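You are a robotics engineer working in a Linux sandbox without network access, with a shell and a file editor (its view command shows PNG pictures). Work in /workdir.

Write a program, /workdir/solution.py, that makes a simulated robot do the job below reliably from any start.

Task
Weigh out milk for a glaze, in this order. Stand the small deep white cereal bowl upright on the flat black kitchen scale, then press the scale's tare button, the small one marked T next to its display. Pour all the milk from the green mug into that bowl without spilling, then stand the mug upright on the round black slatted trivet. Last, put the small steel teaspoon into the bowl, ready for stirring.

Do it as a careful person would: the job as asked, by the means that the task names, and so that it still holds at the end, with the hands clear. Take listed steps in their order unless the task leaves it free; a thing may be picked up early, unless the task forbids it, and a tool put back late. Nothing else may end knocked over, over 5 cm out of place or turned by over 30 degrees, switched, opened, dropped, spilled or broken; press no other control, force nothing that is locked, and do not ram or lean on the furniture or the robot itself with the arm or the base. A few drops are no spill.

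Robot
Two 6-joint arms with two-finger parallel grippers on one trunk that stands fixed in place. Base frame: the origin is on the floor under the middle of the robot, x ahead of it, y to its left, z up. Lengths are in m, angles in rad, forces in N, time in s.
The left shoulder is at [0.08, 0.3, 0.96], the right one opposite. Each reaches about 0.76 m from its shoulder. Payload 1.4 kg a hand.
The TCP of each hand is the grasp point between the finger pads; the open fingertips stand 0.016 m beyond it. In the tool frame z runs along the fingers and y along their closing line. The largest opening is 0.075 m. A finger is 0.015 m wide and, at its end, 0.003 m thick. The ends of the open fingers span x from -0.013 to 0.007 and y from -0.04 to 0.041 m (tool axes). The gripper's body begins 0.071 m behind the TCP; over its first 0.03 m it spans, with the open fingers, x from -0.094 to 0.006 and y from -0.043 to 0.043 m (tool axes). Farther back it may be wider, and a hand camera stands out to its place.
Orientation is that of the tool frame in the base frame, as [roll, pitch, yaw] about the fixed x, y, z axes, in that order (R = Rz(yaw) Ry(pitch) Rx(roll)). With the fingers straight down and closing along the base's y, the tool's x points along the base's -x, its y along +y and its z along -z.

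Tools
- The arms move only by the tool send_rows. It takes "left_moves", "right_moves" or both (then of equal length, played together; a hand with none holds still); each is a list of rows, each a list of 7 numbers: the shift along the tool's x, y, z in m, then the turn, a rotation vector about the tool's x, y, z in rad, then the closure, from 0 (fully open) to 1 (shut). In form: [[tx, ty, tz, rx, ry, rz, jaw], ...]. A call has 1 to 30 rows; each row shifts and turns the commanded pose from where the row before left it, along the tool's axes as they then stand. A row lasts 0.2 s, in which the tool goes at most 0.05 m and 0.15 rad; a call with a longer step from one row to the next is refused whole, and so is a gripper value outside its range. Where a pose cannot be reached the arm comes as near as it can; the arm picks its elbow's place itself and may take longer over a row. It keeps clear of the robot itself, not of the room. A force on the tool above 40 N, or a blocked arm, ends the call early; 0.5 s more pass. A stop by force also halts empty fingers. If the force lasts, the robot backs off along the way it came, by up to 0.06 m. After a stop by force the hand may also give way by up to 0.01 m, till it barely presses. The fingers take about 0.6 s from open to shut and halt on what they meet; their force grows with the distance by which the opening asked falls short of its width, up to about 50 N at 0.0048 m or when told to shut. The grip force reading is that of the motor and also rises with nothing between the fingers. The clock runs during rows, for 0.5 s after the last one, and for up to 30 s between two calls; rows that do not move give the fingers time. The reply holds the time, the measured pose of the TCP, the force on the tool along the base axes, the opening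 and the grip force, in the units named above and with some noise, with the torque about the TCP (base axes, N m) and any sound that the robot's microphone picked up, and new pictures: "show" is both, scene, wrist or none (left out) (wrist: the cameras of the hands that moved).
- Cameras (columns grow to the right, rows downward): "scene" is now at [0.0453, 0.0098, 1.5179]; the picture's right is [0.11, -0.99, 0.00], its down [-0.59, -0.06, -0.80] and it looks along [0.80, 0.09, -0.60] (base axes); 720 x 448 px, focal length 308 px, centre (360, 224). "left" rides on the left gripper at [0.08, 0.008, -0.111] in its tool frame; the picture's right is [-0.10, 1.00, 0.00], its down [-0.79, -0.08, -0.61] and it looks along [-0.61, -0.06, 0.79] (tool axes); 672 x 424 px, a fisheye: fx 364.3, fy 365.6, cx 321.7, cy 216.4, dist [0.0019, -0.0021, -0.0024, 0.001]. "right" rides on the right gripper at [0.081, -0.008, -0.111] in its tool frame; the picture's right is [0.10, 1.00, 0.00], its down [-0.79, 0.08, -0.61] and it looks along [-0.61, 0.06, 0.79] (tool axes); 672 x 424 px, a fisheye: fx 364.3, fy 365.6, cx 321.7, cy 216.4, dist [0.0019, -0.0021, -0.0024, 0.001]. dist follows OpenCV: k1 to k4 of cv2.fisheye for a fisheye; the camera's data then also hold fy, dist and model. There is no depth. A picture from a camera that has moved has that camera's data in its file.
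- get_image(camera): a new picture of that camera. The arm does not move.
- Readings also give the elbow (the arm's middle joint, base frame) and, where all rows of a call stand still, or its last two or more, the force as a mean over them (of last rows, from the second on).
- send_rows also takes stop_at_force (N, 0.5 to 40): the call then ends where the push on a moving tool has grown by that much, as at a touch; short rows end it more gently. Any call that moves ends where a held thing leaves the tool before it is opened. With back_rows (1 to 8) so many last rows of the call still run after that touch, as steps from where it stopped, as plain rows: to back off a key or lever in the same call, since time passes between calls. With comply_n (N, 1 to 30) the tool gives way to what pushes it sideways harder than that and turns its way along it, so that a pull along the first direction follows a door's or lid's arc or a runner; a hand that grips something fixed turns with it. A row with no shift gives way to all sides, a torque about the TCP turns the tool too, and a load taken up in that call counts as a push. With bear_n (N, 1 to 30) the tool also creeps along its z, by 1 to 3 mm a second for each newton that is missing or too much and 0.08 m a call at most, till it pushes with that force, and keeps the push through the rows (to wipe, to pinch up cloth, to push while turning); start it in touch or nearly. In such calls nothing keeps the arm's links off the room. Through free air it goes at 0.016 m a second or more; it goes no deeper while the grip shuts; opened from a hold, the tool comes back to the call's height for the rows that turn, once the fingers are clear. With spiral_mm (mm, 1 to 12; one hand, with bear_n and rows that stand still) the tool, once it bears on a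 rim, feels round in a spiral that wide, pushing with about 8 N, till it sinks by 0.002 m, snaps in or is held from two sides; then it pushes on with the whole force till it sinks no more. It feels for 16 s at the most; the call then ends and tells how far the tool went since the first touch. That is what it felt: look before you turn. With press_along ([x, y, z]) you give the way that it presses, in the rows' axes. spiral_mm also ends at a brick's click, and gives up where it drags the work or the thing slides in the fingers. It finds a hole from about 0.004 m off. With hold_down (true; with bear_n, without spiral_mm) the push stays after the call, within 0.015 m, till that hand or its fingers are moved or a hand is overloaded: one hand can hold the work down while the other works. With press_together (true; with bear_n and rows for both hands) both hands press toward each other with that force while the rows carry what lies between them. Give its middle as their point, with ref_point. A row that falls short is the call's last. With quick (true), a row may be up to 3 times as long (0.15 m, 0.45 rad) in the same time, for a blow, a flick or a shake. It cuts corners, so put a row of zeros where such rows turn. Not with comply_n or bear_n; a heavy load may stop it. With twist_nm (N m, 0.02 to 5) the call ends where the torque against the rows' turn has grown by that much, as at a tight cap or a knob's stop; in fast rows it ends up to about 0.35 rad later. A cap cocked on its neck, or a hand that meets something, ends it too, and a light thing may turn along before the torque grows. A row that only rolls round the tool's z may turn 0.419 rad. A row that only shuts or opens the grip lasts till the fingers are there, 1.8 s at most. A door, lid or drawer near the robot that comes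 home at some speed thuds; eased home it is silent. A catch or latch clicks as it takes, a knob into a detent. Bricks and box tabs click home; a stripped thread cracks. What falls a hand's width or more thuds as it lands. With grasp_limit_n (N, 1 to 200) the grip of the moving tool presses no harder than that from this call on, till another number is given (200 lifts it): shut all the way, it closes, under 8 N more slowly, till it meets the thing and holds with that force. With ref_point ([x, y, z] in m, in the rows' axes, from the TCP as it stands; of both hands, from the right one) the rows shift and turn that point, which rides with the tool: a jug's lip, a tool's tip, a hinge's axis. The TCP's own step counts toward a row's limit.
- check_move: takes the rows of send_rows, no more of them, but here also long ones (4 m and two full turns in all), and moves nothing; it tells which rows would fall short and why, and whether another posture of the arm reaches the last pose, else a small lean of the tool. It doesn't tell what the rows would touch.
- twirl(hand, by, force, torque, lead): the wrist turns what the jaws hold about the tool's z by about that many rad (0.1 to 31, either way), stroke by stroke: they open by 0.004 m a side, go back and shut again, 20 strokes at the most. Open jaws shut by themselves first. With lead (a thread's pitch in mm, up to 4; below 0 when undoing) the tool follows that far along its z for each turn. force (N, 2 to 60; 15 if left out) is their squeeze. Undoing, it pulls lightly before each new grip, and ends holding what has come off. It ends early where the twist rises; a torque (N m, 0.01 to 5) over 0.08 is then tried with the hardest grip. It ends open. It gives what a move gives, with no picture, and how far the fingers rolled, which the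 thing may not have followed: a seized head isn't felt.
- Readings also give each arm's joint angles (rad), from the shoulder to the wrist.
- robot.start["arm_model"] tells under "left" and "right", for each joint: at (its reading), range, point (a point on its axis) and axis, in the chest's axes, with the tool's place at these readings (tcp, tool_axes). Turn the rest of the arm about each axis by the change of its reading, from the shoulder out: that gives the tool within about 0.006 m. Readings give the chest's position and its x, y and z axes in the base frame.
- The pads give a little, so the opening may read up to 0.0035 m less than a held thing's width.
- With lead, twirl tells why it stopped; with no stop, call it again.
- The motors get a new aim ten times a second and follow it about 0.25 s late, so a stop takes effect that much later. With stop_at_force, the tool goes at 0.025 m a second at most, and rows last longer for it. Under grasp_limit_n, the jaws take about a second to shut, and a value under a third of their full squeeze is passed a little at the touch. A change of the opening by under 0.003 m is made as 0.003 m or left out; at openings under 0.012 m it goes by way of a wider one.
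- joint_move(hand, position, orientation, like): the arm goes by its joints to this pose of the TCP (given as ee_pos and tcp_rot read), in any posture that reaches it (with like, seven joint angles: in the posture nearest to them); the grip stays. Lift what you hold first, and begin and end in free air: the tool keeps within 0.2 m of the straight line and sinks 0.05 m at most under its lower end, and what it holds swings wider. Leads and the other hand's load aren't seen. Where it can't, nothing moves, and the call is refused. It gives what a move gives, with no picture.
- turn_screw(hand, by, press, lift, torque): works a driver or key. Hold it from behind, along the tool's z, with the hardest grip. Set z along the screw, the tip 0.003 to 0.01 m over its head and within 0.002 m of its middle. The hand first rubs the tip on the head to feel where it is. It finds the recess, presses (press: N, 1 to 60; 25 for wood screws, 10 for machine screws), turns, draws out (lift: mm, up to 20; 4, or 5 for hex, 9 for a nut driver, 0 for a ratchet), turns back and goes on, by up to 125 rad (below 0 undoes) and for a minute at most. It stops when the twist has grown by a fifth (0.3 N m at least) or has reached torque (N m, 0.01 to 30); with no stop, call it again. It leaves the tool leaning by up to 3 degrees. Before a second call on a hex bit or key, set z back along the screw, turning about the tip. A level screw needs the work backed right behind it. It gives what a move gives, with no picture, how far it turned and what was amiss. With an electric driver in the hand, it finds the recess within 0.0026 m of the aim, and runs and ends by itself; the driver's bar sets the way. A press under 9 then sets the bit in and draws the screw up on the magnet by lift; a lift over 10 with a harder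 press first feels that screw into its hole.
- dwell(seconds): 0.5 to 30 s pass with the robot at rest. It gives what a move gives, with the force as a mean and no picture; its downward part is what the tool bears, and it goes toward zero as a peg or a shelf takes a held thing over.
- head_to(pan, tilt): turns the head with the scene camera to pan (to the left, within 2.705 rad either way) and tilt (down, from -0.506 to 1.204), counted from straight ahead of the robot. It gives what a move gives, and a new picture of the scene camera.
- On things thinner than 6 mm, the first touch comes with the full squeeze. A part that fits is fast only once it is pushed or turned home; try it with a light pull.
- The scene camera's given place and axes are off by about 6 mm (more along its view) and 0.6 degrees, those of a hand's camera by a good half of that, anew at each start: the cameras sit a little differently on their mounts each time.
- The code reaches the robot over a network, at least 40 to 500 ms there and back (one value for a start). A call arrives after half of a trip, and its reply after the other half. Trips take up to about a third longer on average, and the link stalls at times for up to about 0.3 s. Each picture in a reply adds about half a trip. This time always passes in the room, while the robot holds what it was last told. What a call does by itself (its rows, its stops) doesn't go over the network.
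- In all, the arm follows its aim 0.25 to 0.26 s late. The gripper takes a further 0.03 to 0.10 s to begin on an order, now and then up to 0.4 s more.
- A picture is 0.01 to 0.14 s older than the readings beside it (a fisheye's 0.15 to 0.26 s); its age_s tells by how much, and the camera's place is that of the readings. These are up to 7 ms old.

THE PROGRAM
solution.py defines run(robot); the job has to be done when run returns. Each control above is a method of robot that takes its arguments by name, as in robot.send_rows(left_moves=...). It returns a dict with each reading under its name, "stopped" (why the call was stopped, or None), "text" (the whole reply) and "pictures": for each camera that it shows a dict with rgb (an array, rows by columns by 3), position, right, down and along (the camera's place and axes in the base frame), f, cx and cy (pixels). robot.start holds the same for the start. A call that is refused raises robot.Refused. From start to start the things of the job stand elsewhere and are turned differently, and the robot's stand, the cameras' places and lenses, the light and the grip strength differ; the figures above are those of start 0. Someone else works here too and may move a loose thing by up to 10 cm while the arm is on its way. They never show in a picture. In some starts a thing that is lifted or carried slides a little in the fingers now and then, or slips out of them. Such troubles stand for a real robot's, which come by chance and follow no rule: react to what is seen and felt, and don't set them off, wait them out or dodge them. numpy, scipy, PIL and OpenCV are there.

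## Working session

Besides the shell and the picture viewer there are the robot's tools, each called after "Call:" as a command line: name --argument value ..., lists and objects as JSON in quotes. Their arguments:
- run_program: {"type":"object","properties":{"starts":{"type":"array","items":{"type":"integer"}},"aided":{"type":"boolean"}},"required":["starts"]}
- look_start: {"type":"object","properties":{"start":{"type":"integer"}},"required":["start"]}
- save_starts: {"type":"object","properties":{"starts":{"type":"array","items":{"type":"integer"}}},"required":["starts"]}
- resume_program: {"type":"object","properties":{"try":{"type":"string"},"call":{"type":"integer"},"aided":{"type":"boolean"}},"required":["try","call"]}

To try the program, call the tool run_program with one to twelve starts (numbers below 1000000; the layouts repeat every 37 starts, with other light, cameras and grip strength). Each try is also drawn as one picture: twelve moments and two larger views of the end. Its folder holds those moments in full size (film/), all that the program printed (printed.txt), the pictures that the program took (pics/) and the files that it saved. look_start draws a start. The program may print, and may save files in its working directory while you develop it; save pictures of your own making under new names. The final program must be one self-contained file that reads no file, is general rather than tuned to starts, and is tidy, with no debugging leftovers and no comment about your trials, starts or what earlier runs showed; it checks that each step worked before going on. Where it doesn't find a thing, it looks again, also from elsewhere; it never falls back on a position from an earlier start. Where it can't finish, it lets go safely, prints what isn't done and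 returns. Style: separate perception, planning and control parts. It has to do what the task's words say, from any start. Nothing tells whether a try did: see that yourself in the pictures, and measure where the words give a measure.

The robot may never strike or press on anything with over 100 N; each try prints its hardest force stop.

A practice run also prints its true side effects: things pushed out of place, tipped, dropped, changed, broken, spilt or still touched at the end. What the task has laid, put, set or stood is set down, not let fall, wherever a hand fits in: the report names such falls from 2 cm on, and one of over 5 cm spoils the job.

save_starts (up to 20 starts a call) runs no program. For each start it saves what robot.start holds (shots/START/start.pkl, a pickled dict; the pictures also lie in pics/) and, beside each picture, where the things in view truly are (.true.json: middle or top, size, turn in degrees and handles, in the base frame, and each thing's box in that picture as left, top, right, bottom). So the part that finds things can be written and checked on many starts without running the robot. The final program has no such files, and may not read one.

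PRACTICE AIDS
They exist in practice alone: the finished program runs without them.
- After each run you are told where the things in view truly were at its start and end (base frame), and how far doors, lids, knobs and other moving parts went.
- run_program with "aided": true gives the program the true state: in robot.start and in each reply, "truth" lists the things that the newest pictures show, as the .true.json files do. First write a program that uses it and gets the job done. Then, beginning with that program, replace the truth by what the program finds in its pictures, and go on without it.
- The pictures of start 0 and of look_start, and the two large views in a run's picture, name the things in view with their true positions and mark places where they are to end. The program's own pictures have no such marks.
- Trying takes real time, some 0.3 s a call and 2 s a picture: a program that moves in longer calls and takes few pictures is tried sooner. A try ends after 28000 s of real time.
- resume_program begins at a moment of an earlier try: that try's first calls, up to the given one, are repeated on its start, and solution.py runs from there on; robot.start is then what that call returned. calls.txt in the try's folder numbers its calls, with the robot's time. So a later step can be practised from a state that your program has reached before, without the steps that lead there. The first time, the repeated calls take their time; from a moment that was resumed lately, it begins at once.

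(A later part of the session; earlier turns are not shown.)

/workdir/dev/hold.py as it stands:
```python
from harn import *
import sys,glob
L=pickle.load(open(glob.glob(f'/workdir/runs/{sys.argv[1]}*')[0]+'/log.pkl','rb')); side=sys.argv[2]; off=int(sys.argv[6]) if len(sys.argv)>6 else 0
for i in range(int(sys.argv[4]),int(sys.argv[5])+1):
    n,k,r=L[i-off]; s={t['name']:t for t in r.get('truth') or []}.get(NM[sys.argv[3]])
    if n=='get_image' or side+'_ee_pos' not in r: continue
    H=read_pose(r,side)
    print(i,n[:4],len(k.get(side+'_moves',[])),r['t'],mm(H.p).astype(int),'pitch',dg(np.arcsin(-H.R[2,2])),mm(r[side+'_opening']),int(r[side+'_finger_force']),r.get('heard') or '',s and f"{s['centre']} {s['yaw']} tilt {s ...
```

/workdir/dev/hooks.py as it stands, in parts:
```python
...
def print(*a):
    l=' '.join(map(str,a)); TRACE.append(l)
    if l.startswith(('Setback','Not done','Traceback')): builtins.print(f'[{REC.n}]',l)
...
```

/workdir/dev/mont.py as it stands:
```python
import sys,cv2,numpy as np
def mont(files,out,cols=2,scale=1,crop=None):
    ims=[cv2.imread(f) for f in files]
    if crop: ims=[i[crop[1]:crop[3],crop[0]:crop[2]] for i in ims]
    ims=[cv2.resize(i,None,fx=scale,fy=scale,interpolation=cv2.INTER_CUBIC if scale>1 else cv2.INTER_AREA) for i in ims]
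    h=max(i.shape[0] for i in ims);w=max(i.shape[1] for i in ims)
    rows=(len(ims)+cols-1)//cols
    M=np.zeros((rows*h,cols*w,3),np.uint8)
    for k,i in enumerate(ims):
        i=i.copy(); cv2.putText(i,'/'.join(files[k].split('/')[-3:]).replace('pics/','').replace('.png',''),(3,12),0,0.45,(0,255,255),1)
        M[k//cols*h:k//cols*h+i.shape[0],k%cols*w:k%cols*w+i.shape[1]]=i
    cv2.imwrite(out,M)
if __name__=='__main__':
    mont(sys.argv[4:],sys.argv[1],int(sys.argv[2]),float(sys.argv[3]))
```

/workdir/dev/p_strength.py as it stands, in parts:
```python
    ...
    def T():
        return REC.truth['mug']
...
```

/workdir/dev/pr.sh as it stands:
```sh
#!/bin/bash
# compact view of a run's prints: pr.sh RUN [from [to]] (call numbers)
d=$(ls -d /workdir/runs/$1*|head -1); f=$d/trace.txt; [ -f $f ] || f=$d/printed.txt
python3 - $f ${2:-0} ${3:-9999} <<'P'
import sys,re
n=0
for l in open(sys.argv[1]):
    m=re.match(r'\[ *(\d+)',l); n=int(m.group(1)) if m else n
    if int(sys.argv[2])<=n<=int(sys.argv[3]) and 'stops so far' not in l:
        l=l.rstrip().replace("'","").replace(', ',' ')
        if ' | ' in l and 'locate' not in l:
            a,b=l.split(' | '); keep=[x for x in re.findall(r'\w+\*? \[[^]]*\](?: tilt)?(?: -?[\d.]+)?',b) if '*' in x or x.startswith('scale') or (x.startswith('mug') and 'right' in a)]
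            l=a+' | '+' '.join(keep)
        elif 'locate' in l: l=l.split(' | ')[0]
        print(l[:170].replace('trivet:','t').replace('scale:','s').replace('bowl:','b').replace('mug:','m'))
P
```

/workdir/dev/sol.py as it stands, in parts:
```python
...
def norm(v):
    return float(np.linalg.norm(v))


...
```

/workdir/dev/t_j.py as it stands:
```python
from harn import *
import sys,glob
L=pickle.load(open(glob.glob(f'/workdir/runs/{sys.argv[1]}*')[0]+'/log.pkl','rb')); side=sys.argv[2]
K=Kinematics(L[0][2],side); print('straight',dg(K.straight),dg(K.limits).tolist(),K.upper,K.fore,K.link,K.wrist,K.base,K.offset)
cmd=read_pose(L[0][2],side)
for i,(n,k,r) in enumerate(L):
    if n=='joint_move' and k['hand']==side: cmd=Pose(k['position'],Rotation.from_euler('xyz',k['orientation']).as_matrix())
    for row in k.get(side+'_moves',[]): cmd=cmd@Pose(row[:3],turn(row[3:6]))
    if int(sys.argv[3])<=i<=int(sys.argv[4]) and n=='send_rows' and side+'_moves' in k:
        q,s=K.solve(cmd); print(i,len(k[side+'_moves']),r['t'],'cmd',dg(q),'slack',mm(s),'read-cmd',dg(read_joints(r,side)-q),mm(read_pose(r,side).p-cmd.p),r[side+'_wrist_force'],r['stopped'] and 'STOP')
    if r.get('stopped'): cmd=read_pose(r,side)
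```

View /tmp/m.png

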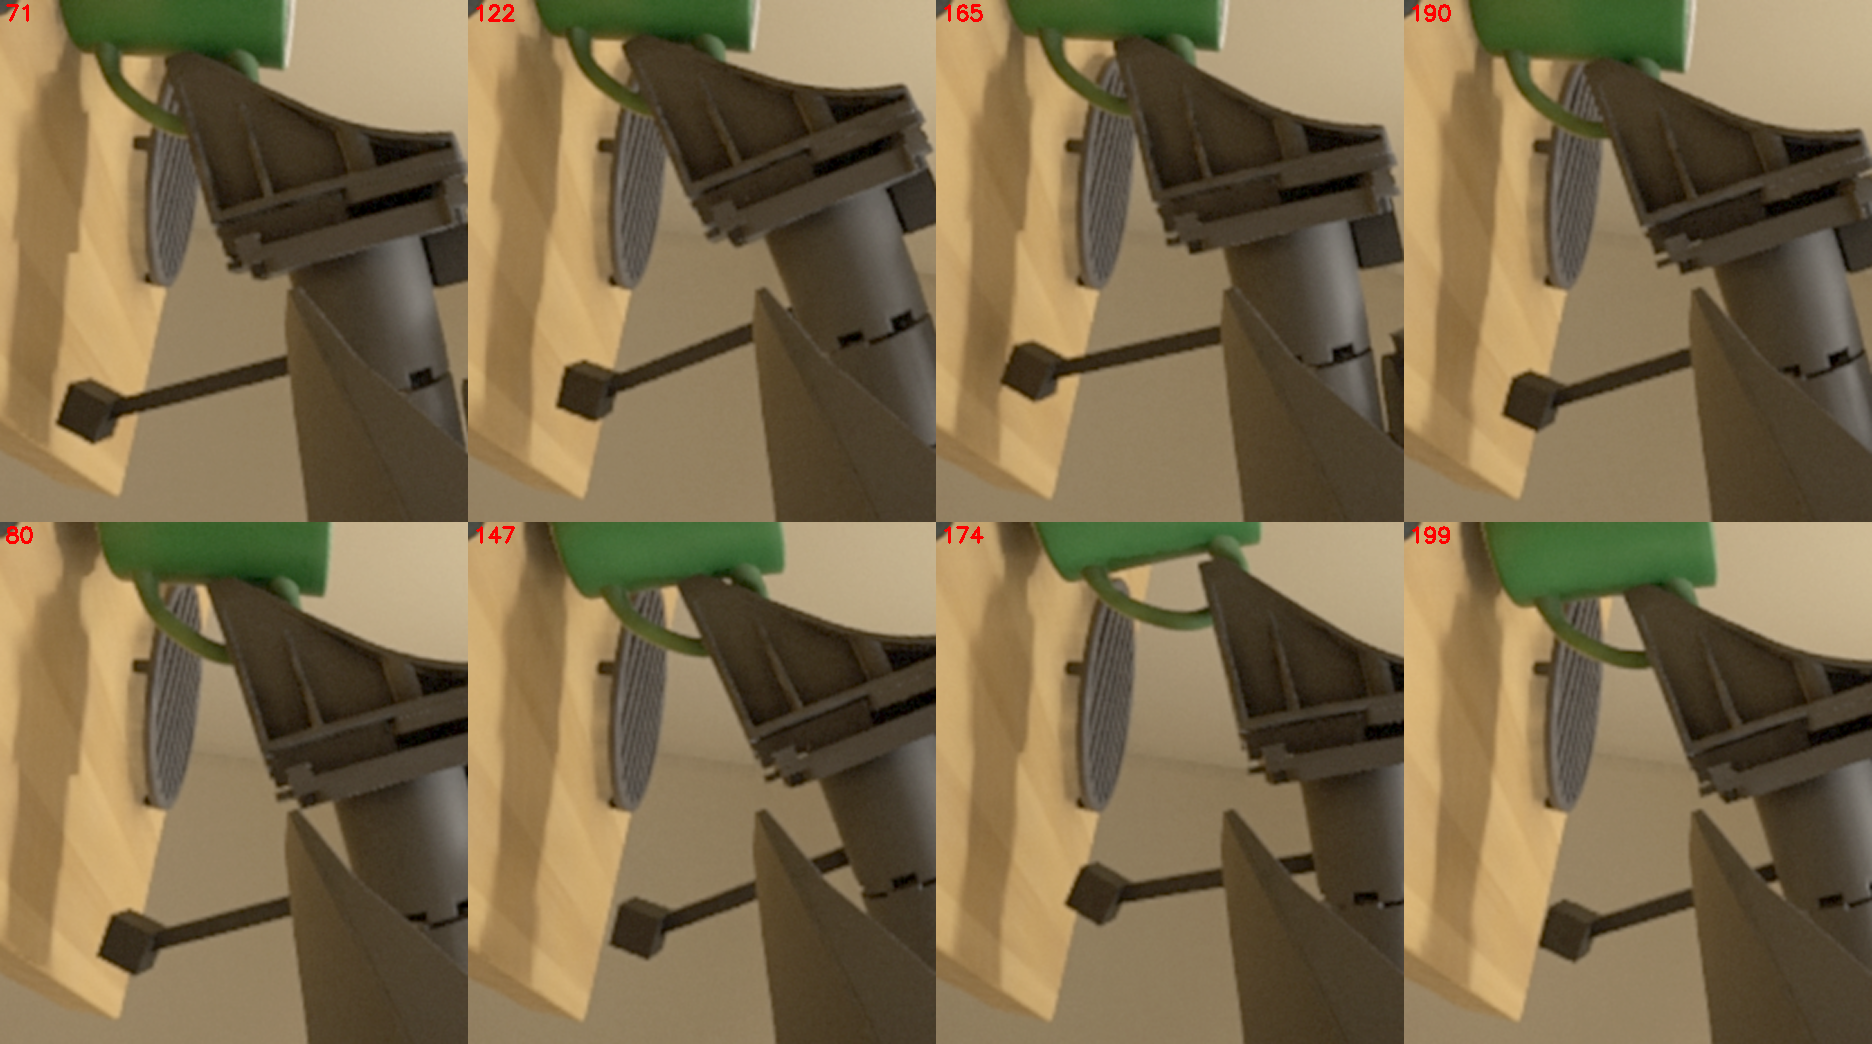

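```bash
cd /workdir/dev; python hold.py 031_start7 right mug 118 127; for c in 24 48 72 99 123 139 166 191; do python t_j.py 031_start7 right $c $((c+2)) | tail -n +2 | cut -c1-200; echo; done; sed -n 100,135p /workdir/runs/031_start7/trace.txt | grep -n lag
```

```text
118 send 5 160.7 [638 -32 940] pitch 28.3 44.6 0  [0.667, -0.021, 0.927] -154.0 tilt 0 foot 0.88 in hand [-2 -2 33]
119 send 2 161.9 [639 -32 940] pitch 28.3 29.6 0  [0.672, -0.019, 0.927] -157.0 tilt 0 foot 0.88 in hand [-4 -3 37]
120 send 2 163.1 [639 -32 940] pitch 28.2 19.8 0  [0.672, -0.019, 0.927] -155.0 tilt 0 foot 0.88 in hand [-4 -2 37]
121 send 2 164.2 [639 -32 940] pitch 28.3 12.7 51  [0.674, -0.02, 0.928] -153.0 tilt 0 foot 0.88 in hand [-6 -3 38]
123 send 9 166.8 [638 -33 955] pitch 29.0 12.3 52  [0.672, -0.021, 0.938] -153.0 tilt 2 foot 0.889 in hand [-1 -3 39]
124 send 2 168.2 [632 -37 944] pitch 31.7 12.3 51  [0.666, -0.023, 0.93] -153.0 tilt 3 foot 0.88 in hand [-7 -2 38]
125 send 2 169.4 [636 -34 949] pitch 30.1 45.2 0  [0.665, -0.025, 0.927] -152.0 tilt 0 foot 0.88 in hand [ 4 -3 37]
126 send 10 172.0 [605 -50 986] pitch 29.2 45.2 0  [0.665, -0.025, 0.927] -152.0 tilt 0 foot 0.88 in hand [20 -3 85]
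127 join 0 172.9 [599 -53 978] pitch 31.7 45.2 0  [0.665, -0.025, 0.927] -152.0 tilt 0 foot 0.88 in hand [ 5 -3 87]
24 9 41.8 cmd [ 26.7  30.3  86.6 -14.   95.1   1.8] slack 100.7 read-cmd [-0.   2.8  2.2  5.3 -0.4 -0.1] [-14.1  -6.5 -67. ] [1.2, 1.0, -6.5] None
25 2 42.8 cmd [ 26.7  30.3  86.5 -14.3  95.1   1.8] slack 100.6 read-cmd [-0.   2.8  2.   5.6 -0.5 -0. ] [-14.   -6.8 -66.9] [-0.8, -0.9, -7.3] None
26 4 44.1 cmd [ 26.7  30.3  86.5 -14.3  95.1   1.8] slack 100.6 read-cmd [-0.   2.8  2.   5.6 -0.3 -0. ] [-13.9  -6.9 -66.9] [-0.9, 0.2, -7.0] None

48 9 72.3 cmd [ 26.2  31.6  84.7 -13.5  93.6   1.3] slack 95.6 read-cmd [ 0.1  3.2  1.6  5.4  0.2 -0.1] [-12.5  -5.7 -67.6] [0.3, 1.0, -6.1] None
49 2 73.2 cmd [ 26.2  31.7  84.6 -13.6  93.5   1.3] slack 95.6 read-cmd [ 0.1  3.1  1.6  5.5  0.3 -0.1] [-12.8  -5.7 -67.7] [-0.4, 0.1, -6.9] None
50 4 74.6 cmd [ 26.2  31.7  84.6 -13.6  93.5   1.3] slack 95.6 read-cmd [0.1 3.1 1.6 5.5 0.3 0.1] [-12.9  -5.4 -67.3] [1.5, 0.4, -5.9] None

72 9 102.5 cmd [ 25.6  33.8  82.1 -13.4  91.7   0.5] slack 89.1 read-cmd [ 0.1  3.2  1.6  5.8  0.1 -0.1] [-13.3  -6.  -68.5] [4.6, 1.7, -6.0] None
73 2 103.4 cmd [ 25.6  33.8  82.  -13.8  91.7   0.6] slack 88.8 read-cmd [ 0.1  3.2  1.4  6.3  0.  -0.1] [-12.9  -5.6 -68.8] [-1.1, -0.2, -6.7] None
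74 4 104.8 cmd [ 25.6  33.8  82.  -13.8  91.7   0.6] slack 88.8 read-cmd [ 0.1  3.2  1.4  6.2  0.  -0.2] [-12.8  -5.5 -68.3] [0.6, 1.2, -5.3] None

99 9 136.6 cmd [24.9 36.1 75.7 -6.3 89.8  0.1] slack 73.5 read-cmd [ 0.   3.2  1.7  5.4 -0.1 -0.1] [-13.3  -6.5 -68. ] [-6.2, -3.2, -6.4] None
100 2 137.6 cmd [24.9 36.1 75.6 -6.6 89.8  0.1] slack 73.4 read-cmd [ 0.   3.2  1.8  5.8 -0.1 -0.1] [-13.9  -6.6 -69.4] [-1.3, -0.6, -6.1] None
101 4 138.9 cmd [24.9 36.1 75.6 -6.6 89.8  0.1] slack 73.4 read-cmd [ 0.   3.1  1.8  5.6 -0.1 -0.1] [-13.9  -6.5 -68.5] [2.0, 0.9, -6.0] None

123 9 166.8 cmd [24.4 39.5 69.   0.2 88.3 -1.1] slack 58.7 read-cmd [ 0.   3.4  1.7  5.1  0.1 -0.1] [-13.8  -6.7 -68.5] [-0.6, 0.7, -7.7] None
124 2 168.2 cmd [24.4 39.5 68.9  0.  88.3 -1.1] slack 58.6 read-cmd [-0.1  3.6  2.   7.8  0.  -0.1] [-20.9 -10.9 -81.2] [-1.9, -0.8, -0.4] STOP
125 2 169.4 cmd [24.3 43.1 70.8  7.8 88.3 -1.2] slack 62.7 read-cmd [ 0.1  0.   0.  -1.6  0.1 -0. ] [4.1 2.5 5.4] [0.0, -0.2, 0.3] None

139 9 184.7 cmd [23.7 38.4 69.4  0.9 86.1 -2. ] slack 59.7 read-cmd [-0.   3.1  2.   5.1  0.1 -0.2] [-13.9  -6.9 -66.6] [2.0, 0.5, -5.7] None
140 2 185.7 cmd [23.6 38.4 69.4  0.6 86.1 -2. ] slack 59.5 read-cmd [-0.   3.   1.9  5.4  0.2 -0.2] [-13.9  -7.4 -66.7] [-1.0, 0.7, -6.8] None
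141 4 187.1 cmd [23.6 38.4 69.4  0.6 86.1 -2. ] slack 59.5 read-cmd [-0.   3.   1.9  5.4  0.2  0.1] [-13.9  -7.1 -66.5] [1.1, -0.7, -5.7] None

166 9 218.7 cmd [ 23.3  36.2  78.6 -16.3  85.8  -1.9] slack 80.5 read-cmd [-0.1  2.   2.3  4.8  0.1 -0.1] [-10.4  -6.4 -58.7] [-2.8, -1.1, -5.9] None
167 2 219.7 cmd [ 23.3  36.4  78.7 -15.9  85.9  -1.9] slack 80.6 read-cmd [0.  1.8 2.2 4.4 0.1 0. ] [-10.6  -4.5 -54.5] [-7.2, -2.9, -5.5] None
168 4 221.1 cmd [ 23.3  36.4  78.7 -15.9  85.9  -1.9] slack 80.6 read-cmd [-0.   1.8  2.2  4.4  0.1  0. ] [-10.3  -5.3 -54.1] [-2.1, -1.2, -5.3] None

191 9 249.1 cmd [23.2 35.9 75.1 -5.6 85.5 -2.2] slack 72.2 read-cmd [-0.1  2.8  2.1  4.5  0.1  0.1] [-11.5  -6.5 -63.1] [0.9, -0.8, -6.1] None
192 2 250.0 cmd [23.2 36.2 75.2 -5.1 85.5 -2.2] slack 72.4 read-cmd [-0.1  2.6  1.8  4.6  0.2  0.1] [-11.6  -6.6 -59.2] [-4.3, -2.7, -7.3] None
193 4 251.4 cmd [23.2 36.2 75.2 -5.1 85.5 -2.2] slack 72.4 read-cmd [-0.1  2.6  1.8  4.6  0.2  0.1] [-11.7  -6.4 -58.8] [1.3, -0.3, -5.5] None

32:[148   196] lag right [6.4, 2.5, 14.0] [0.1, -0.6, -0.1, -2.2, 0.5, 0.3] lead [0.1, 0.8, 0.6, -0.5, 0.3, 0.3]
```

```bash
cd /workdir; cat > /workdir/solution.py <<'P'
import numpy as np
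from scipy.spatial.transform import Rotation
def run(robot):
    r=robot.start
    R=Rotation.from_euler('xyz',r['right_tcp_rot']).as_matrix()@Rotation.from_rotvec([0,-0.19,0]).as_matrix()
    up=R.T@[0,0,1.]
    p=np.array(r['right_ee_pos']); c=p+[.013,.006,.068]; out=[]
    def go(d,rows=3,zeros=0):
        nonlocal p,c
        r=robot.send_rows(right_moves=[[*(up*d/rows).tolist(),0,0,0,1.0]]*rows+[[0,0,0,0,0,0,1.0]]*zeros,grasp_limit_n=200)
        q=np.array(r['right_ee_pos']); c=c+[0,0,d]
        if d>0 or r['stopped']: print(f'{d*1000:.0f} rows {rows} zeros {zeros} moved {(q-p)[2]*1000:.1f} lag {np.linalg.norm(c-q)*1000:.0f}',r['stopped'] and r['stopped'][:50])
        p=q
        if r['stopped']:
            c=q+[0,0,.025]; go(0.07,8); c=p+[.013,.006,.068]
        return r['stopped']
    go(0.02)
    for zeros in (1,2,0):
        for X,rows in ((0.002,2),(0.005,2),(0.01,3),(0.016,3),(0.016,8),(0.022,3)):
            go(-X,3,1); go(X,rows,zeros)
P
```

```text
(no output)
```

Call:
resume_program --try "031_start7" --call 75

```text
start 7: the program ran to its end; ended at 159 s after 37 calls; force stops 0; side effects: mug is still touched; picture: runs/032_start7/film.png
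truly, at the start (base frame, m): cereal bowl middle [0.685, 0.355, 0.914], turned 6.0 degrees; kitchen scale middle [0.68, 0.135, 0.889], turned -90.0 degrees; kitchen scale tare button middle [0.594, 0.08, 0.899], slid to -0.0 (shut 0.0, open 0.002); mug middle [0.641, -0.026, 0.927], turned -158.0 degrees; trivet middle [0.714, -0.228, 0.889], turned -180.0 degrees; teaspoon middle [0.523, 0.307, 0.887], turned -115.0 degrees
truly, at the end (base frame, m): cereal bowl middle [0.685, 0.355, 0.914], turned 6.0 degrees; kitchen scale middle [0.68, 0.135, 0.889], turned -90.0 degrees; kitchen scale tare button middle [0.594, 0.08, 0.899], slid to -0.0 (shut 0.0, open 0.002); mug middle [0.663, -0.02, 0.969], turned -155.0 degrees; trivet middle [0.714, -0.228, 0.889], turned -180.0 degrees; teaspoon middle [0.523, 0.307, 0.887], turned -115.0 degrees; cutlery drawer middle [0.731, 0.099, 0.725], slid to 0.0 (shut 0.0, open 0.4)
truly, parts that move: kitchen scale tare button slides from 0 (shut) to 2 (open) mm: -0 at the start, -0 to -0 on the way, -0 at the end; cutlery drawer slides from 0 (shut) to 400 (open) mm: 0 at the start, 0 to 0 on the way, 0 at the end
20 rows 3 zeros 0 moved 19.9 lag 69 None
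2 rows 2 zeros 1 moved 0.1 lag 69 None
5 rows 2 zeros 1 moved 0.5 lag 69 None
10 rows 3 zeros 1 moved 0.5 lag 71 None
16 rows 3 zeros 1 moved 4.4 lag 70 None
16 rows 8 zeros 1 moved 6.0 lag 70 None
22 rows 3 zeros 1 moved 8.7 lag 68 None
2 rows 2 zeros 2 moved 0.2 lag 68 None
5 rows 2 zeros 2 moved 0.4 lag 67 None
10 rows 3 zeros 2 moved 0.1 lag 69 None
16 rows 3 zeros 2 moved 3.2 lag 70 None
16 rows 8 zeros 2 moved 6.3 lag 67 None
22 rows 3 zeros 2 moved 8.4 lag 67 None
2 rows 2 zeros 0 moved 0.3 lag 66 None
5 rows 2 zeros 0 moved -0.2 lag 67 None
10 rows 3 zeros 0 moved -0.4 lag 69 None
16 rows 3 zeros 0 moved 3.8 lag 68 None
16 rows 8 zeros 0 moved 6.5 lag 65 None
22 rows 3 zeros 0 moved 9.9 lag 66 None
```

```bash
cd /workdir; for r in 021 023 025; do echo == $r; grep -B8 -A1 -m1 "blocked" runs/${r}_start30/printed.txt | cut -c1-200; done
```

```text
== 021
174.9 dz -0.008 n 8 lag 55.8 3.3 [-0.2, -5.2, -1.3, 3.0, -0.0, -0.2] [0.6, -0.4, 16.7] None
177.2 dz -0.008 n 8 lag 63.9 3.4 [-0.2, -5.9, -1.6, 4.1, -0.0, -0.2] [-0.6, -0.4, 18.6] None
179.5 dz -0.008 n 8 lag 72.0 3.5 [-0.2, -6.8, -1.8, 5.1, -0.0, -0.2] [-3.1, 0.4, 21.9] None
181.8 dz -0.008 n 8 lag 80.3 3.8 [-0.2, -7.8, -1.7, 5.8, -0.0, -0.2] [-6.4, -0.8, 23.3] None
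184.1 dz -0.008 n 8 lag 88.7 4.1 [-0.2, -8.9, -1.4, 6.4, -0.0, -0.2] [-9.2, -2.2, 24.5] None
186.4 dz -0.008 n 8 lag 96.5 4.1 [-0.2, -9.8, -1.6, 7.2, -0.0, -0.2] [-7.4, -1.3, 28.9] None
188.7 dz -0.008 n 8 lag 102.7 4.0 [-0.2, -10.5, -1.7, 8.3, 0.1, -0.2] [-12.6, -2.1, 30.2] None
191.0 dz -0.008 n 8 lag 108.1 3.7 [-0.2, -11.3, -1.6, 9.3, 0.1, -0.2] [-7.9, -2.2, 32.7] None
192.3 dz -0.008 n 8 lag 120.1 2.8 [-0.2, -13.2, -1.7, 12.1, 0.1, -0.2] [3.0, 0.1, 2.1] stopped in row 4 (left hand): the arm was blocked (hand on s
194.2 dz 0.05 n 6 lag 19.3 0.2 [-0.1, 1.2, 2.1, -3.3, -0.0, 0.0] [-1.8, -0.8, -2.0] None
== 023
105.3 3 n 8 lag 53.1 7.1 [-0.1, -3.1, -1.8, -2.3, -0.1, -0.2] [1.4, -1.0, 10.2] None
107.6 4 n 8 lag 65.1 9.2 [0.1, -3.6, -2.0, -3.7, 0.1, -0.3] [-2.8, -0.3, 10.4] None
109.9 4.5 n 8 lag 71.2 10.2 [0.1, -3.8, -2.1, -4.4, 0.0, -0.3] [-0.5, -0.2, 9.3] None
112.2 5 n 8 lag 77.4 11.4 [0.2, -4.0, -2.1, -5.2, 0.1, -0.2] [3.4, 1.0, 11.0] None
114.5 5.5 n 8 lag 82.7 12.2 [0.2, -4.2, -2.6, -5.4, 0.1, -0.2] [1.2, 0.4, 11.9] None
116.8 6 n 8 lag 88.8 13.3 [0.0, -4.4, -2.6, -6.3, 0.0, -0.3] [3.9, 0.3, 13.1] None
119.1 6.5 n 8 lag 94.2 14.1 [0.1, -4.6, -3.0, -6.7, 0.1, -0.3] [-0.9, -1.5, 12.6] None
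121.4 7 n 8 lag 100.5 15.4 [0.0, -4.9, -2.9, -7.5, 0.0, -0.3] [6.2, -0.4, 14.7] None
124.3 7.5 n 8 lag 112.8 17.7 [0.1, -5.1, -3.5, -9.1, 0.0, -0.3] [0.5, -1.0, 0.5] stopped in row 8 (left hand): the arm was blocked (hand on something outside); the command
126.2 up n 6 lag 17.4 2.7 [-0.2, 1.6, -0.7, 1.7, -0.0, -0.0] [-1.7, -1.7, -3.8] None
== 025
s 139.1 [0.7145, -0.0526, 0.9905] [18.5, 66.4, 0.0, 21.5, 28.2, 79.1, -6.5] [7.6, 2.8, -4.1] [-0.16, 0.25, -0.03] None
same 141.1 [0.7058, -0.0548, 0.9686] [18.6, 65.2, 0.0, 26.1, 28.8, 79.2, -6.4] [-0.1, -0.8, -0.3] [-0.11, 0.16, -0.02] stopped in row 4 (right hand): the arm was blocked; the commanded pose is now the
```

```bash
cd /workdir; cut -c1-220 runs/025_start30/printed.txt | head -30; echo; cut -c1-220 runs/024_start30/printed.txt | head -40; cd dev; python t_j.py 018_start30 right 78 82 | tail -n +2
```

```text
s 139.1 [0.7145, -0.0526, 0.9905] [18.5, 66.4, 0.0, 21.5, 28.2, 79.1, -6.5] [7.6, 2.8, -4.1] [-0.16, 0.25, -0.03] None
same 141.1 [0.7058, -0.0548, 0.9686] [18.6, 65.2, 0.0, 26.1, 28.8, 79.2, -6.4] [-0.1, -0.8, -0.3] [-0.11, 0.16, -0.02] stopped in row 4 (right hand): the arm was blocked; the commanded pose is now the measured one

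s 158.1 [0.7116, 0.0389, 1.0143] [33.2, 65.3, 0.0, 36.1, -2.2, 104.6, -46.7] [-3.3, -2.8, -4.9] [-0.02, 0.25, -0.02] None
same 160.4 [0.7132, 0.0418, 1.0116] [33.5, 64.2, 0.0, 44.8, -15.2, 104.0, -55.5] [15.4, 8.9, -3.3] [-0.14, 0.4, -0.07] None
79 2 134.5 cmd [18.5 60.7 37.7 16.  79.3 -6.3] slack 11.3 read-cmd [ 0.1  0.7  0.1  0.6 -0.5 -0.3] [ -2.6   2.1 -10.8] [-6.6, -2.6, -0.7] None
80 8 136.9 cmd [18.5 59.2 35.8 11.1 78.8 -6.1] slack 9.5 read-cmd [ 0.1  2.1  1.1  6.4  0.3 -0.4] [-13.8  -4.4 -57.5] [-6.7, -1.8, -5.0] None
81 7 139.1 cmd [18.4 62.4 24.1 21.  78.7 -6.3] slack 2.1 read-cmd [ 0.1  4.  -2.6  7.2  0.4 -0.2] [ -9.5  -2.3 -53. ] [7.3, 3.7, -4.1] None
82 4 141.1 cmd [18.4 61.6 24.  19.1 78.5 -6.3] slack 2.1 read-cmd [ 0.3  3.9  1.8  9.7  0.8 -0.2] [-19.7  -5.7 -94.6] [1.3, -0.3, -0.9] STOP
```

```bash
cd /workdir; dev/pr.sh 028_start2 12 45 | cut -c1-150; dev/pr.sh 028_start36 12 32 | cut -c1-150; python dev/mont.py /tmp/m.png 3 0.9 $(ls runs/028_start2/ov_0{2,3}*.jpg | head -3) $(ls runs/028_start36/ov_0{2,3}*.jpg | head -3); cd dev; python hold.py 028_start2 left bowl 17 30;  python hold.py 028_start36 left bowl 15 28
```

```text
[ 13    27]  left {b 1.0} hand [0.2 -2.0 0.3] 0.6 | scale [-4.4 -1.5] -0.4
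[ 15    30]  left {} hand [0.0 0.0 0.0] 0.0 | scale [-4.4 -1.5] -0.4
[ 17    35]  -> pitch 43.2 off [-0.9 -0.6 0.8] 0.3
[ 17    35] lift left bowl 3.0
[ 18    36]  grip 0.0 -> 11.2
[ 22    44]  -> opening 11.2 weight 3.0
[ 22    44] set_down left bowl f scale
[ 23    44]  left {} hand [0.0 0.0 0.0] 0.0 | scale [-4.4 -1.5] -0.4 bowl* [-3.8 -1.1 1.3] tilt 0.1
[ 24    44]  scene {b 1.0 s 0.89 t 0.92 m 0.83} | scale [-4.7 -1.8] -0.4 bowl* [-2.5 -4.5 2.3] tilt 0.8
[ 24    44]  plan_set_down pitch 43.0 lean 0.0 slide 3.6 (0.0s)
[ 25    51]  lag left [-1.1 -0.5 -8.1] [0.1 1.8 -2.3 1.7 -0.2 -0.2] lead [0.2 0.8 -0.6 0.5 -0.3 -0.3]
[ 26    52]  lag left [0.4 -0.7 -13.1] [-0.0 0.8 1.0 -0.9 -0.2 -0.2] lead [0.2 0.1 0.7 -0.5 -0.3 -0.3]
[ 27    52]  left {s 1.0} hand [-0.4 0.8 -3.7] 0.4 | scale [-4.1 -2.3] -0.5 bowl* [-3.9 -5.0 2.2] tilt 1.2
[ 28    52]  scene {b 0.74 s 0.81 t 0.94 m 0.83} | scale [-4.4 -2.9] -0.5 bowl* [-12.6 -5.2 3.3] tilt 5.3
Setback: there is no way to set the bowl down.
[ 28    52] recover
[ 28    52]  survey
[ 29    55]   scene {b 0.87 s 0.83 t 0.89 m 0.83} | scale [-4.6 -3.3] -0.5 bowl* [-16.4 -6.6 4.5] tilt 7.1
[ 29    55] ===== stand_bowl
[ 29    55] set_down left bowl f scale
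[ 30    55]  left {s 1.0} hand [-0.0 0.0 -0.1] 0.0 | scale [-4.6 -3.3] -0.5 bowl* [-16.3 -6.6 4.5] tilt 7.1
[ 31    55]  scene {b 0.94 s 0.84 t 0.95 m 0.82} | scale [-4.7 -3.6] -0.5 bowl* [-20.9 -7.9 6.9] tilt 10.1
Setback: there is no way to set the bowl down.
[ 31    55] recover
[ 31    55]  survey
[ 32    58]   scene {b 0.97 s 0.83 t 0.94 m 0.83} | scale [-4.9 -3.8] -0.5 bowl* [-22.8 -8.6 7.8] tilt 10.8
[ 32    58] ===== stand_bowl
[ 32    58] set_down left bowl f scale
[ 33    58]  left {s 1.0} hand [-0.0 -0.0 -0.0] 0.0 | scale [-4.8 -3.8] -0.5 bowl* [-22.8 -8.6 7.8] tilt 10.8
[ 34    58]  scene {b 0.97 s 0.83 t 0.95 m 0.83} | scale [-4.9 -3.9] -0.5 bowl* [-25.2 -9.6 9.2] tilt 11.8
Setback: there is no way to set the bowl down.
[ 34    58] recover
[ 34    58]  survey
[ 35    62]   scene {b 1.0 s 0.83 t 0.97 m 0.82} | scale [-5.0 -4.1] -0.5 bowl* [-26.3 -10.0 9.7] tilt 12.0
[ 35    62] ===== stand_bowl
[ 35    62] set_down left bowl f scale
[ 36    62]  left {} hand [0.0 0.0 0.0] 0.0 | scale [-5.0 -4.1] -0.5 bowl* [-26.3 -10.0 9.7] tilt 12.0
[ 37    62]  scene {b 1.0 s 0.83 t 0.95 m 0.82} | scale [-5.1 -4.2] -0.5 bowl* [-27.1 -10.1 10.4] tilt 12.1
Setback: there is no way to set the bowl down.
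[ 37    62] recover
[ 37    62]  survey
[ 38    65]   scene {b 1.0 s 0.83 t 0.97 m 0.82} | scale [-5.1 -4.2] -0.5 bowl* [-27.7 -10.5 10.8] tilt 12.1
[ 38    65] put_all_back
[ 38    65]  set_down left bowl f
[ 39    65]   left {} hand [0.0 0.0 0.0] 0.0 | scale [-5.1 -4.2] -0.5 bowl* [-27.7 -10.5 10.8] tilt 12.1
[ 39    65]   plan_set_down pitch 47.0 lean 0.0 slide 25.8 (0.0s)
[ 42    73]   left {} hand [0.0 0.0 0.0] 0.0 | scale [-5.1 -4.2] -0.5 bowl* [-17.6 -17.8 10.6] tilt 0.3
[ 42    73]   plan_set_down pitch 47.0 lean 0.0 slide 25.8 (0.0s)
[ 44    77]   lag left [6.9 1.0 13.8] [-0.0 -0.6 -1.2 -0.7 0.0 -0.1] lead [-0.1 -0.8 0.7 -0.5 -0.2 -0.3]
[ 45    80]   lag left [3.9 0.5 10.1] [-0.0 -0.9 -0.0 -0.9 -0.1 -0.2] lead [-0.1 -0.8 0.6 -0.5 -0.2 -0.3]
[ 12    21]  left {} hand [0.0 0.0 0.0] 0.0 | scale [-3.9 -5.0] -0.7
[ 14    23]  left {} hand [0.0 0.0 0.0] 0.0 | scale [-3.9 -5.0] -0.7
[ 15    25]  -> pitch 32.1 off [-0.6 -0.8 -0.4] 0.5
[ 15    25] lift left bowl 3.0
[ 16    26]  grip 0.0 -> 9.5
[ 18    30]  lag left [-2.3 1.4 -7.9] [-0.1 0.2 0.8 -0.1 -0.3 -0.5] lead [-0.1 -0.8 -0.6 0.5 -0.3 -0.3]
[ 20    32]  -> opening 9.5 weight 3.7
[ 20    32] set_down left bowl f scale
[ 21    32]  left {} hand [0.0 0.0 0.0] 0.0 | scale [-3.9 -5.0] -0.7 bowl* [-6.3 -5.1 -0.4] tilt 1.2
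[ 22    32]  scene {b 0.74 s 0.84 t 0.97 m 0.9} | scale [-4.5 -5.1] -0.7 bowl* [-18.5 -14.5 8.5] tilt 14.8
Setback: there is no way to set the bowl down.
[ 22    32] recover
[ 22    32]  survey
[ 23    33]   scene {b 0.74 s 0.83 t 0.97 m 0.9} | scale [-4.9 -5.1] -0.6 bowl* [-20.1 -15.9 9.2] tilt 16.1
[ 23    33] ===== stand_bowl
[ 23    33] set_down left bowl f scale
[ 24    33]  left {} hand [0.0 0.0 0.0] 0.0 | scale [-4.9 -5.1] -0.6 bowl* [-20.1 -15.9 9.2] tilt 16.1
[ 25    33]  scene {b 0.74 s 0.83 t 0.97 m 0.9} | scale [-5.2 -5.2] -0.6 bowl* [-22.3 -18.2 10.9] tilt 17.8
Setback: there is no way to set the bowl down.
[ 25    33] recover
[ 25    33]  survey
[ 26    35]   scene {b 0.74 s 0.82 t 0.97 m 0.9} | scale [-5.4 -5.3] -0.6 bowl* [-23.1 -18.9 11.4] tilt 18.1
[ 26    35] ===== stand_bowl
[ 26    35] set_down left bowl f scale
[ 27    35]  left {} hand [0.0 0.0 0.0] 0.0 | scale [-5.4 -5.3] -0.6 bowl* [-23.1 -18.9 11.4] tilt 18.1
[ 28    35]  scene {b 0.74 s 0.82 t 0.97 m 0.9} | scale [-5.5 -5.3] -0.6 bowl* [-24.1 -19.6 12.3] tilt 18.5
Setback: there is no way to set the bowl down.
[ 28    35] recover
[ 28    35]  survey
[ 29    36]   scene {b 0.74 s 0.83 t 0.97 m 0.9} | scale [-5.7 -5.4] -0.5 bowl* [-24.3 -19.7 12.6] tilt 18.5
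[ 29    36] ===== stand_bowl
[ 29    36] set_down left bowl f scale
[ 30    36]  left {} hand [0.0 0.0 0.0] 0.0 | scale [-5.7 -5.4] -0.5 bowl* [-24.3 -19.7 12.6] tilt 18.5
[ 31    36]  scene {b 0.71 s 0.84 t 0.97 m 0.9} | scale [-5.8 -5.5] -0.5 bowl* [-25.4 -20.1 13.3] tilt 18.6
Setback: there is no way to set the bowl down.
[ 31    36] recover
[ 31    36]  survey
[ 32    38]   scene {b 0.71 s 0.83 t 0.97 m 0.9} | scale [-5.9 -5.5] -0.5 bowl* [-26.0 -20.3 13.8] tilt 18.5
[ 32    38] put_all_back
[ 32    38]  set_down left bowl f
17 send 3 34.7 [613 368 940] pitch 42.6 36.0 0  [0.665, 0.329, 0.914] -3.0 tilt 0 foot 0.88 in hand [ 36 -52  29]
18 send 2 36.2 [610 368 935] pitch 42.9 11.2 52  [0.669, 0.328, 0.915] -2.0 tilt 1 foot 0.879 in hand [ 32 -60  27]
19 send 7 38.7 [611 368 937] pitch 42.8 11.2 52  [0.669, 0.328, 0.915] -2.0 tilt 1 foot 0.879 in hand [ 33 -59  28]
20 send 7 41.1 [610 368 966] pitch 43.1 11.2 52  [0.668, 0.328, 0.944] -2.0 tilt 1 foot 0.908 in hand [ 33 -59  29]
21 send 2 42.5 [610 368 967] pitch 43.0 11.2 51  [0.668, 0.328, 0.944] -2.0 tilt 1 foot 0.908 in hand [ 33 -58  29]
22 send 2 43.9 [610 368 967] pitch 42.9 11.2 52  [0.668, 0.329, 0.944] -2.0 tilt 1 foot 0.909 in hand [ 33 -58  29]
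25 send 20 50.8 [643 112 983] pitch 43.6 11.2 52  [0.681, 0.056, 0.958] -26.0 tilt 1 foot 0.922 in hand [ 30 -57  31]
26 send 3 52.4 [650 110 958] pitch 43.4 11.2 52  [0.687, 0.053, 0.932] -26.0 tilt 1 foot 0.897 in hand [ 32 -57  31]
29 head 0 55.2 [650 110 957] pitch 43.4 11.2 52  [0.687, 0.053, 0.932] -26.0 tilt 1 foot 0.897 in hand [ 31 -57  31]
15 send 5 24.6 [710 277 935] pitch 32.2 36.1 0  [0.738, 0.218, 0.914] -15.0 tilt 0 foot 0.88 in hand [ 41 -52  16]
16 send 2 25.8 [708 280 931] pitch 33.1 9.5 49  [0.745, 0.215, 0.919] -10.0 tilt 9 foot 0.869 in hand [ 33 -66  16]
17 send 7 27.9 [709 279 933] pitch 33.1 9.5 49  [0.745, 0.215, 0.919] -10.0 tilt 9 foot 0.87 in hand [ 35 -63  17]
18 send 7 29.9 [708 279 957] pitch 33.4 9.5 50  [0.744, 0.214, 0.941] -10.0 tilt 8 foot 0.894 in hand [ 36 -64  19]
19 send 2 30.9 [710 277 964] pitch 32.6 9.5 49  [0.746, 0.214, 0.949] -10.0 tilt 8 foot 0.9 in hand [ 35 -62  19]
20 send 2 31.9 [711 276 970] pitch 32.1 9.5 50  [0.748, 0.214, 0.955] -10.0 tilt 8 foot 0.906 in hand [ 35 -61  20]
23 head 0 33.3 [711 276 970] pitch 32.1 9.5 50  [0.748, 0.214, 0.955] -10.0 tilt 8 foot 0.906 in hand [ 35 -62  19]
26 head 0 34.8 [711 276 970] pitch 32.1 9.5 49  [0.748, 0.214, 0.955] -10.0 tilt 8 foot 0.906 in hand [ 35 -62  19]
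```

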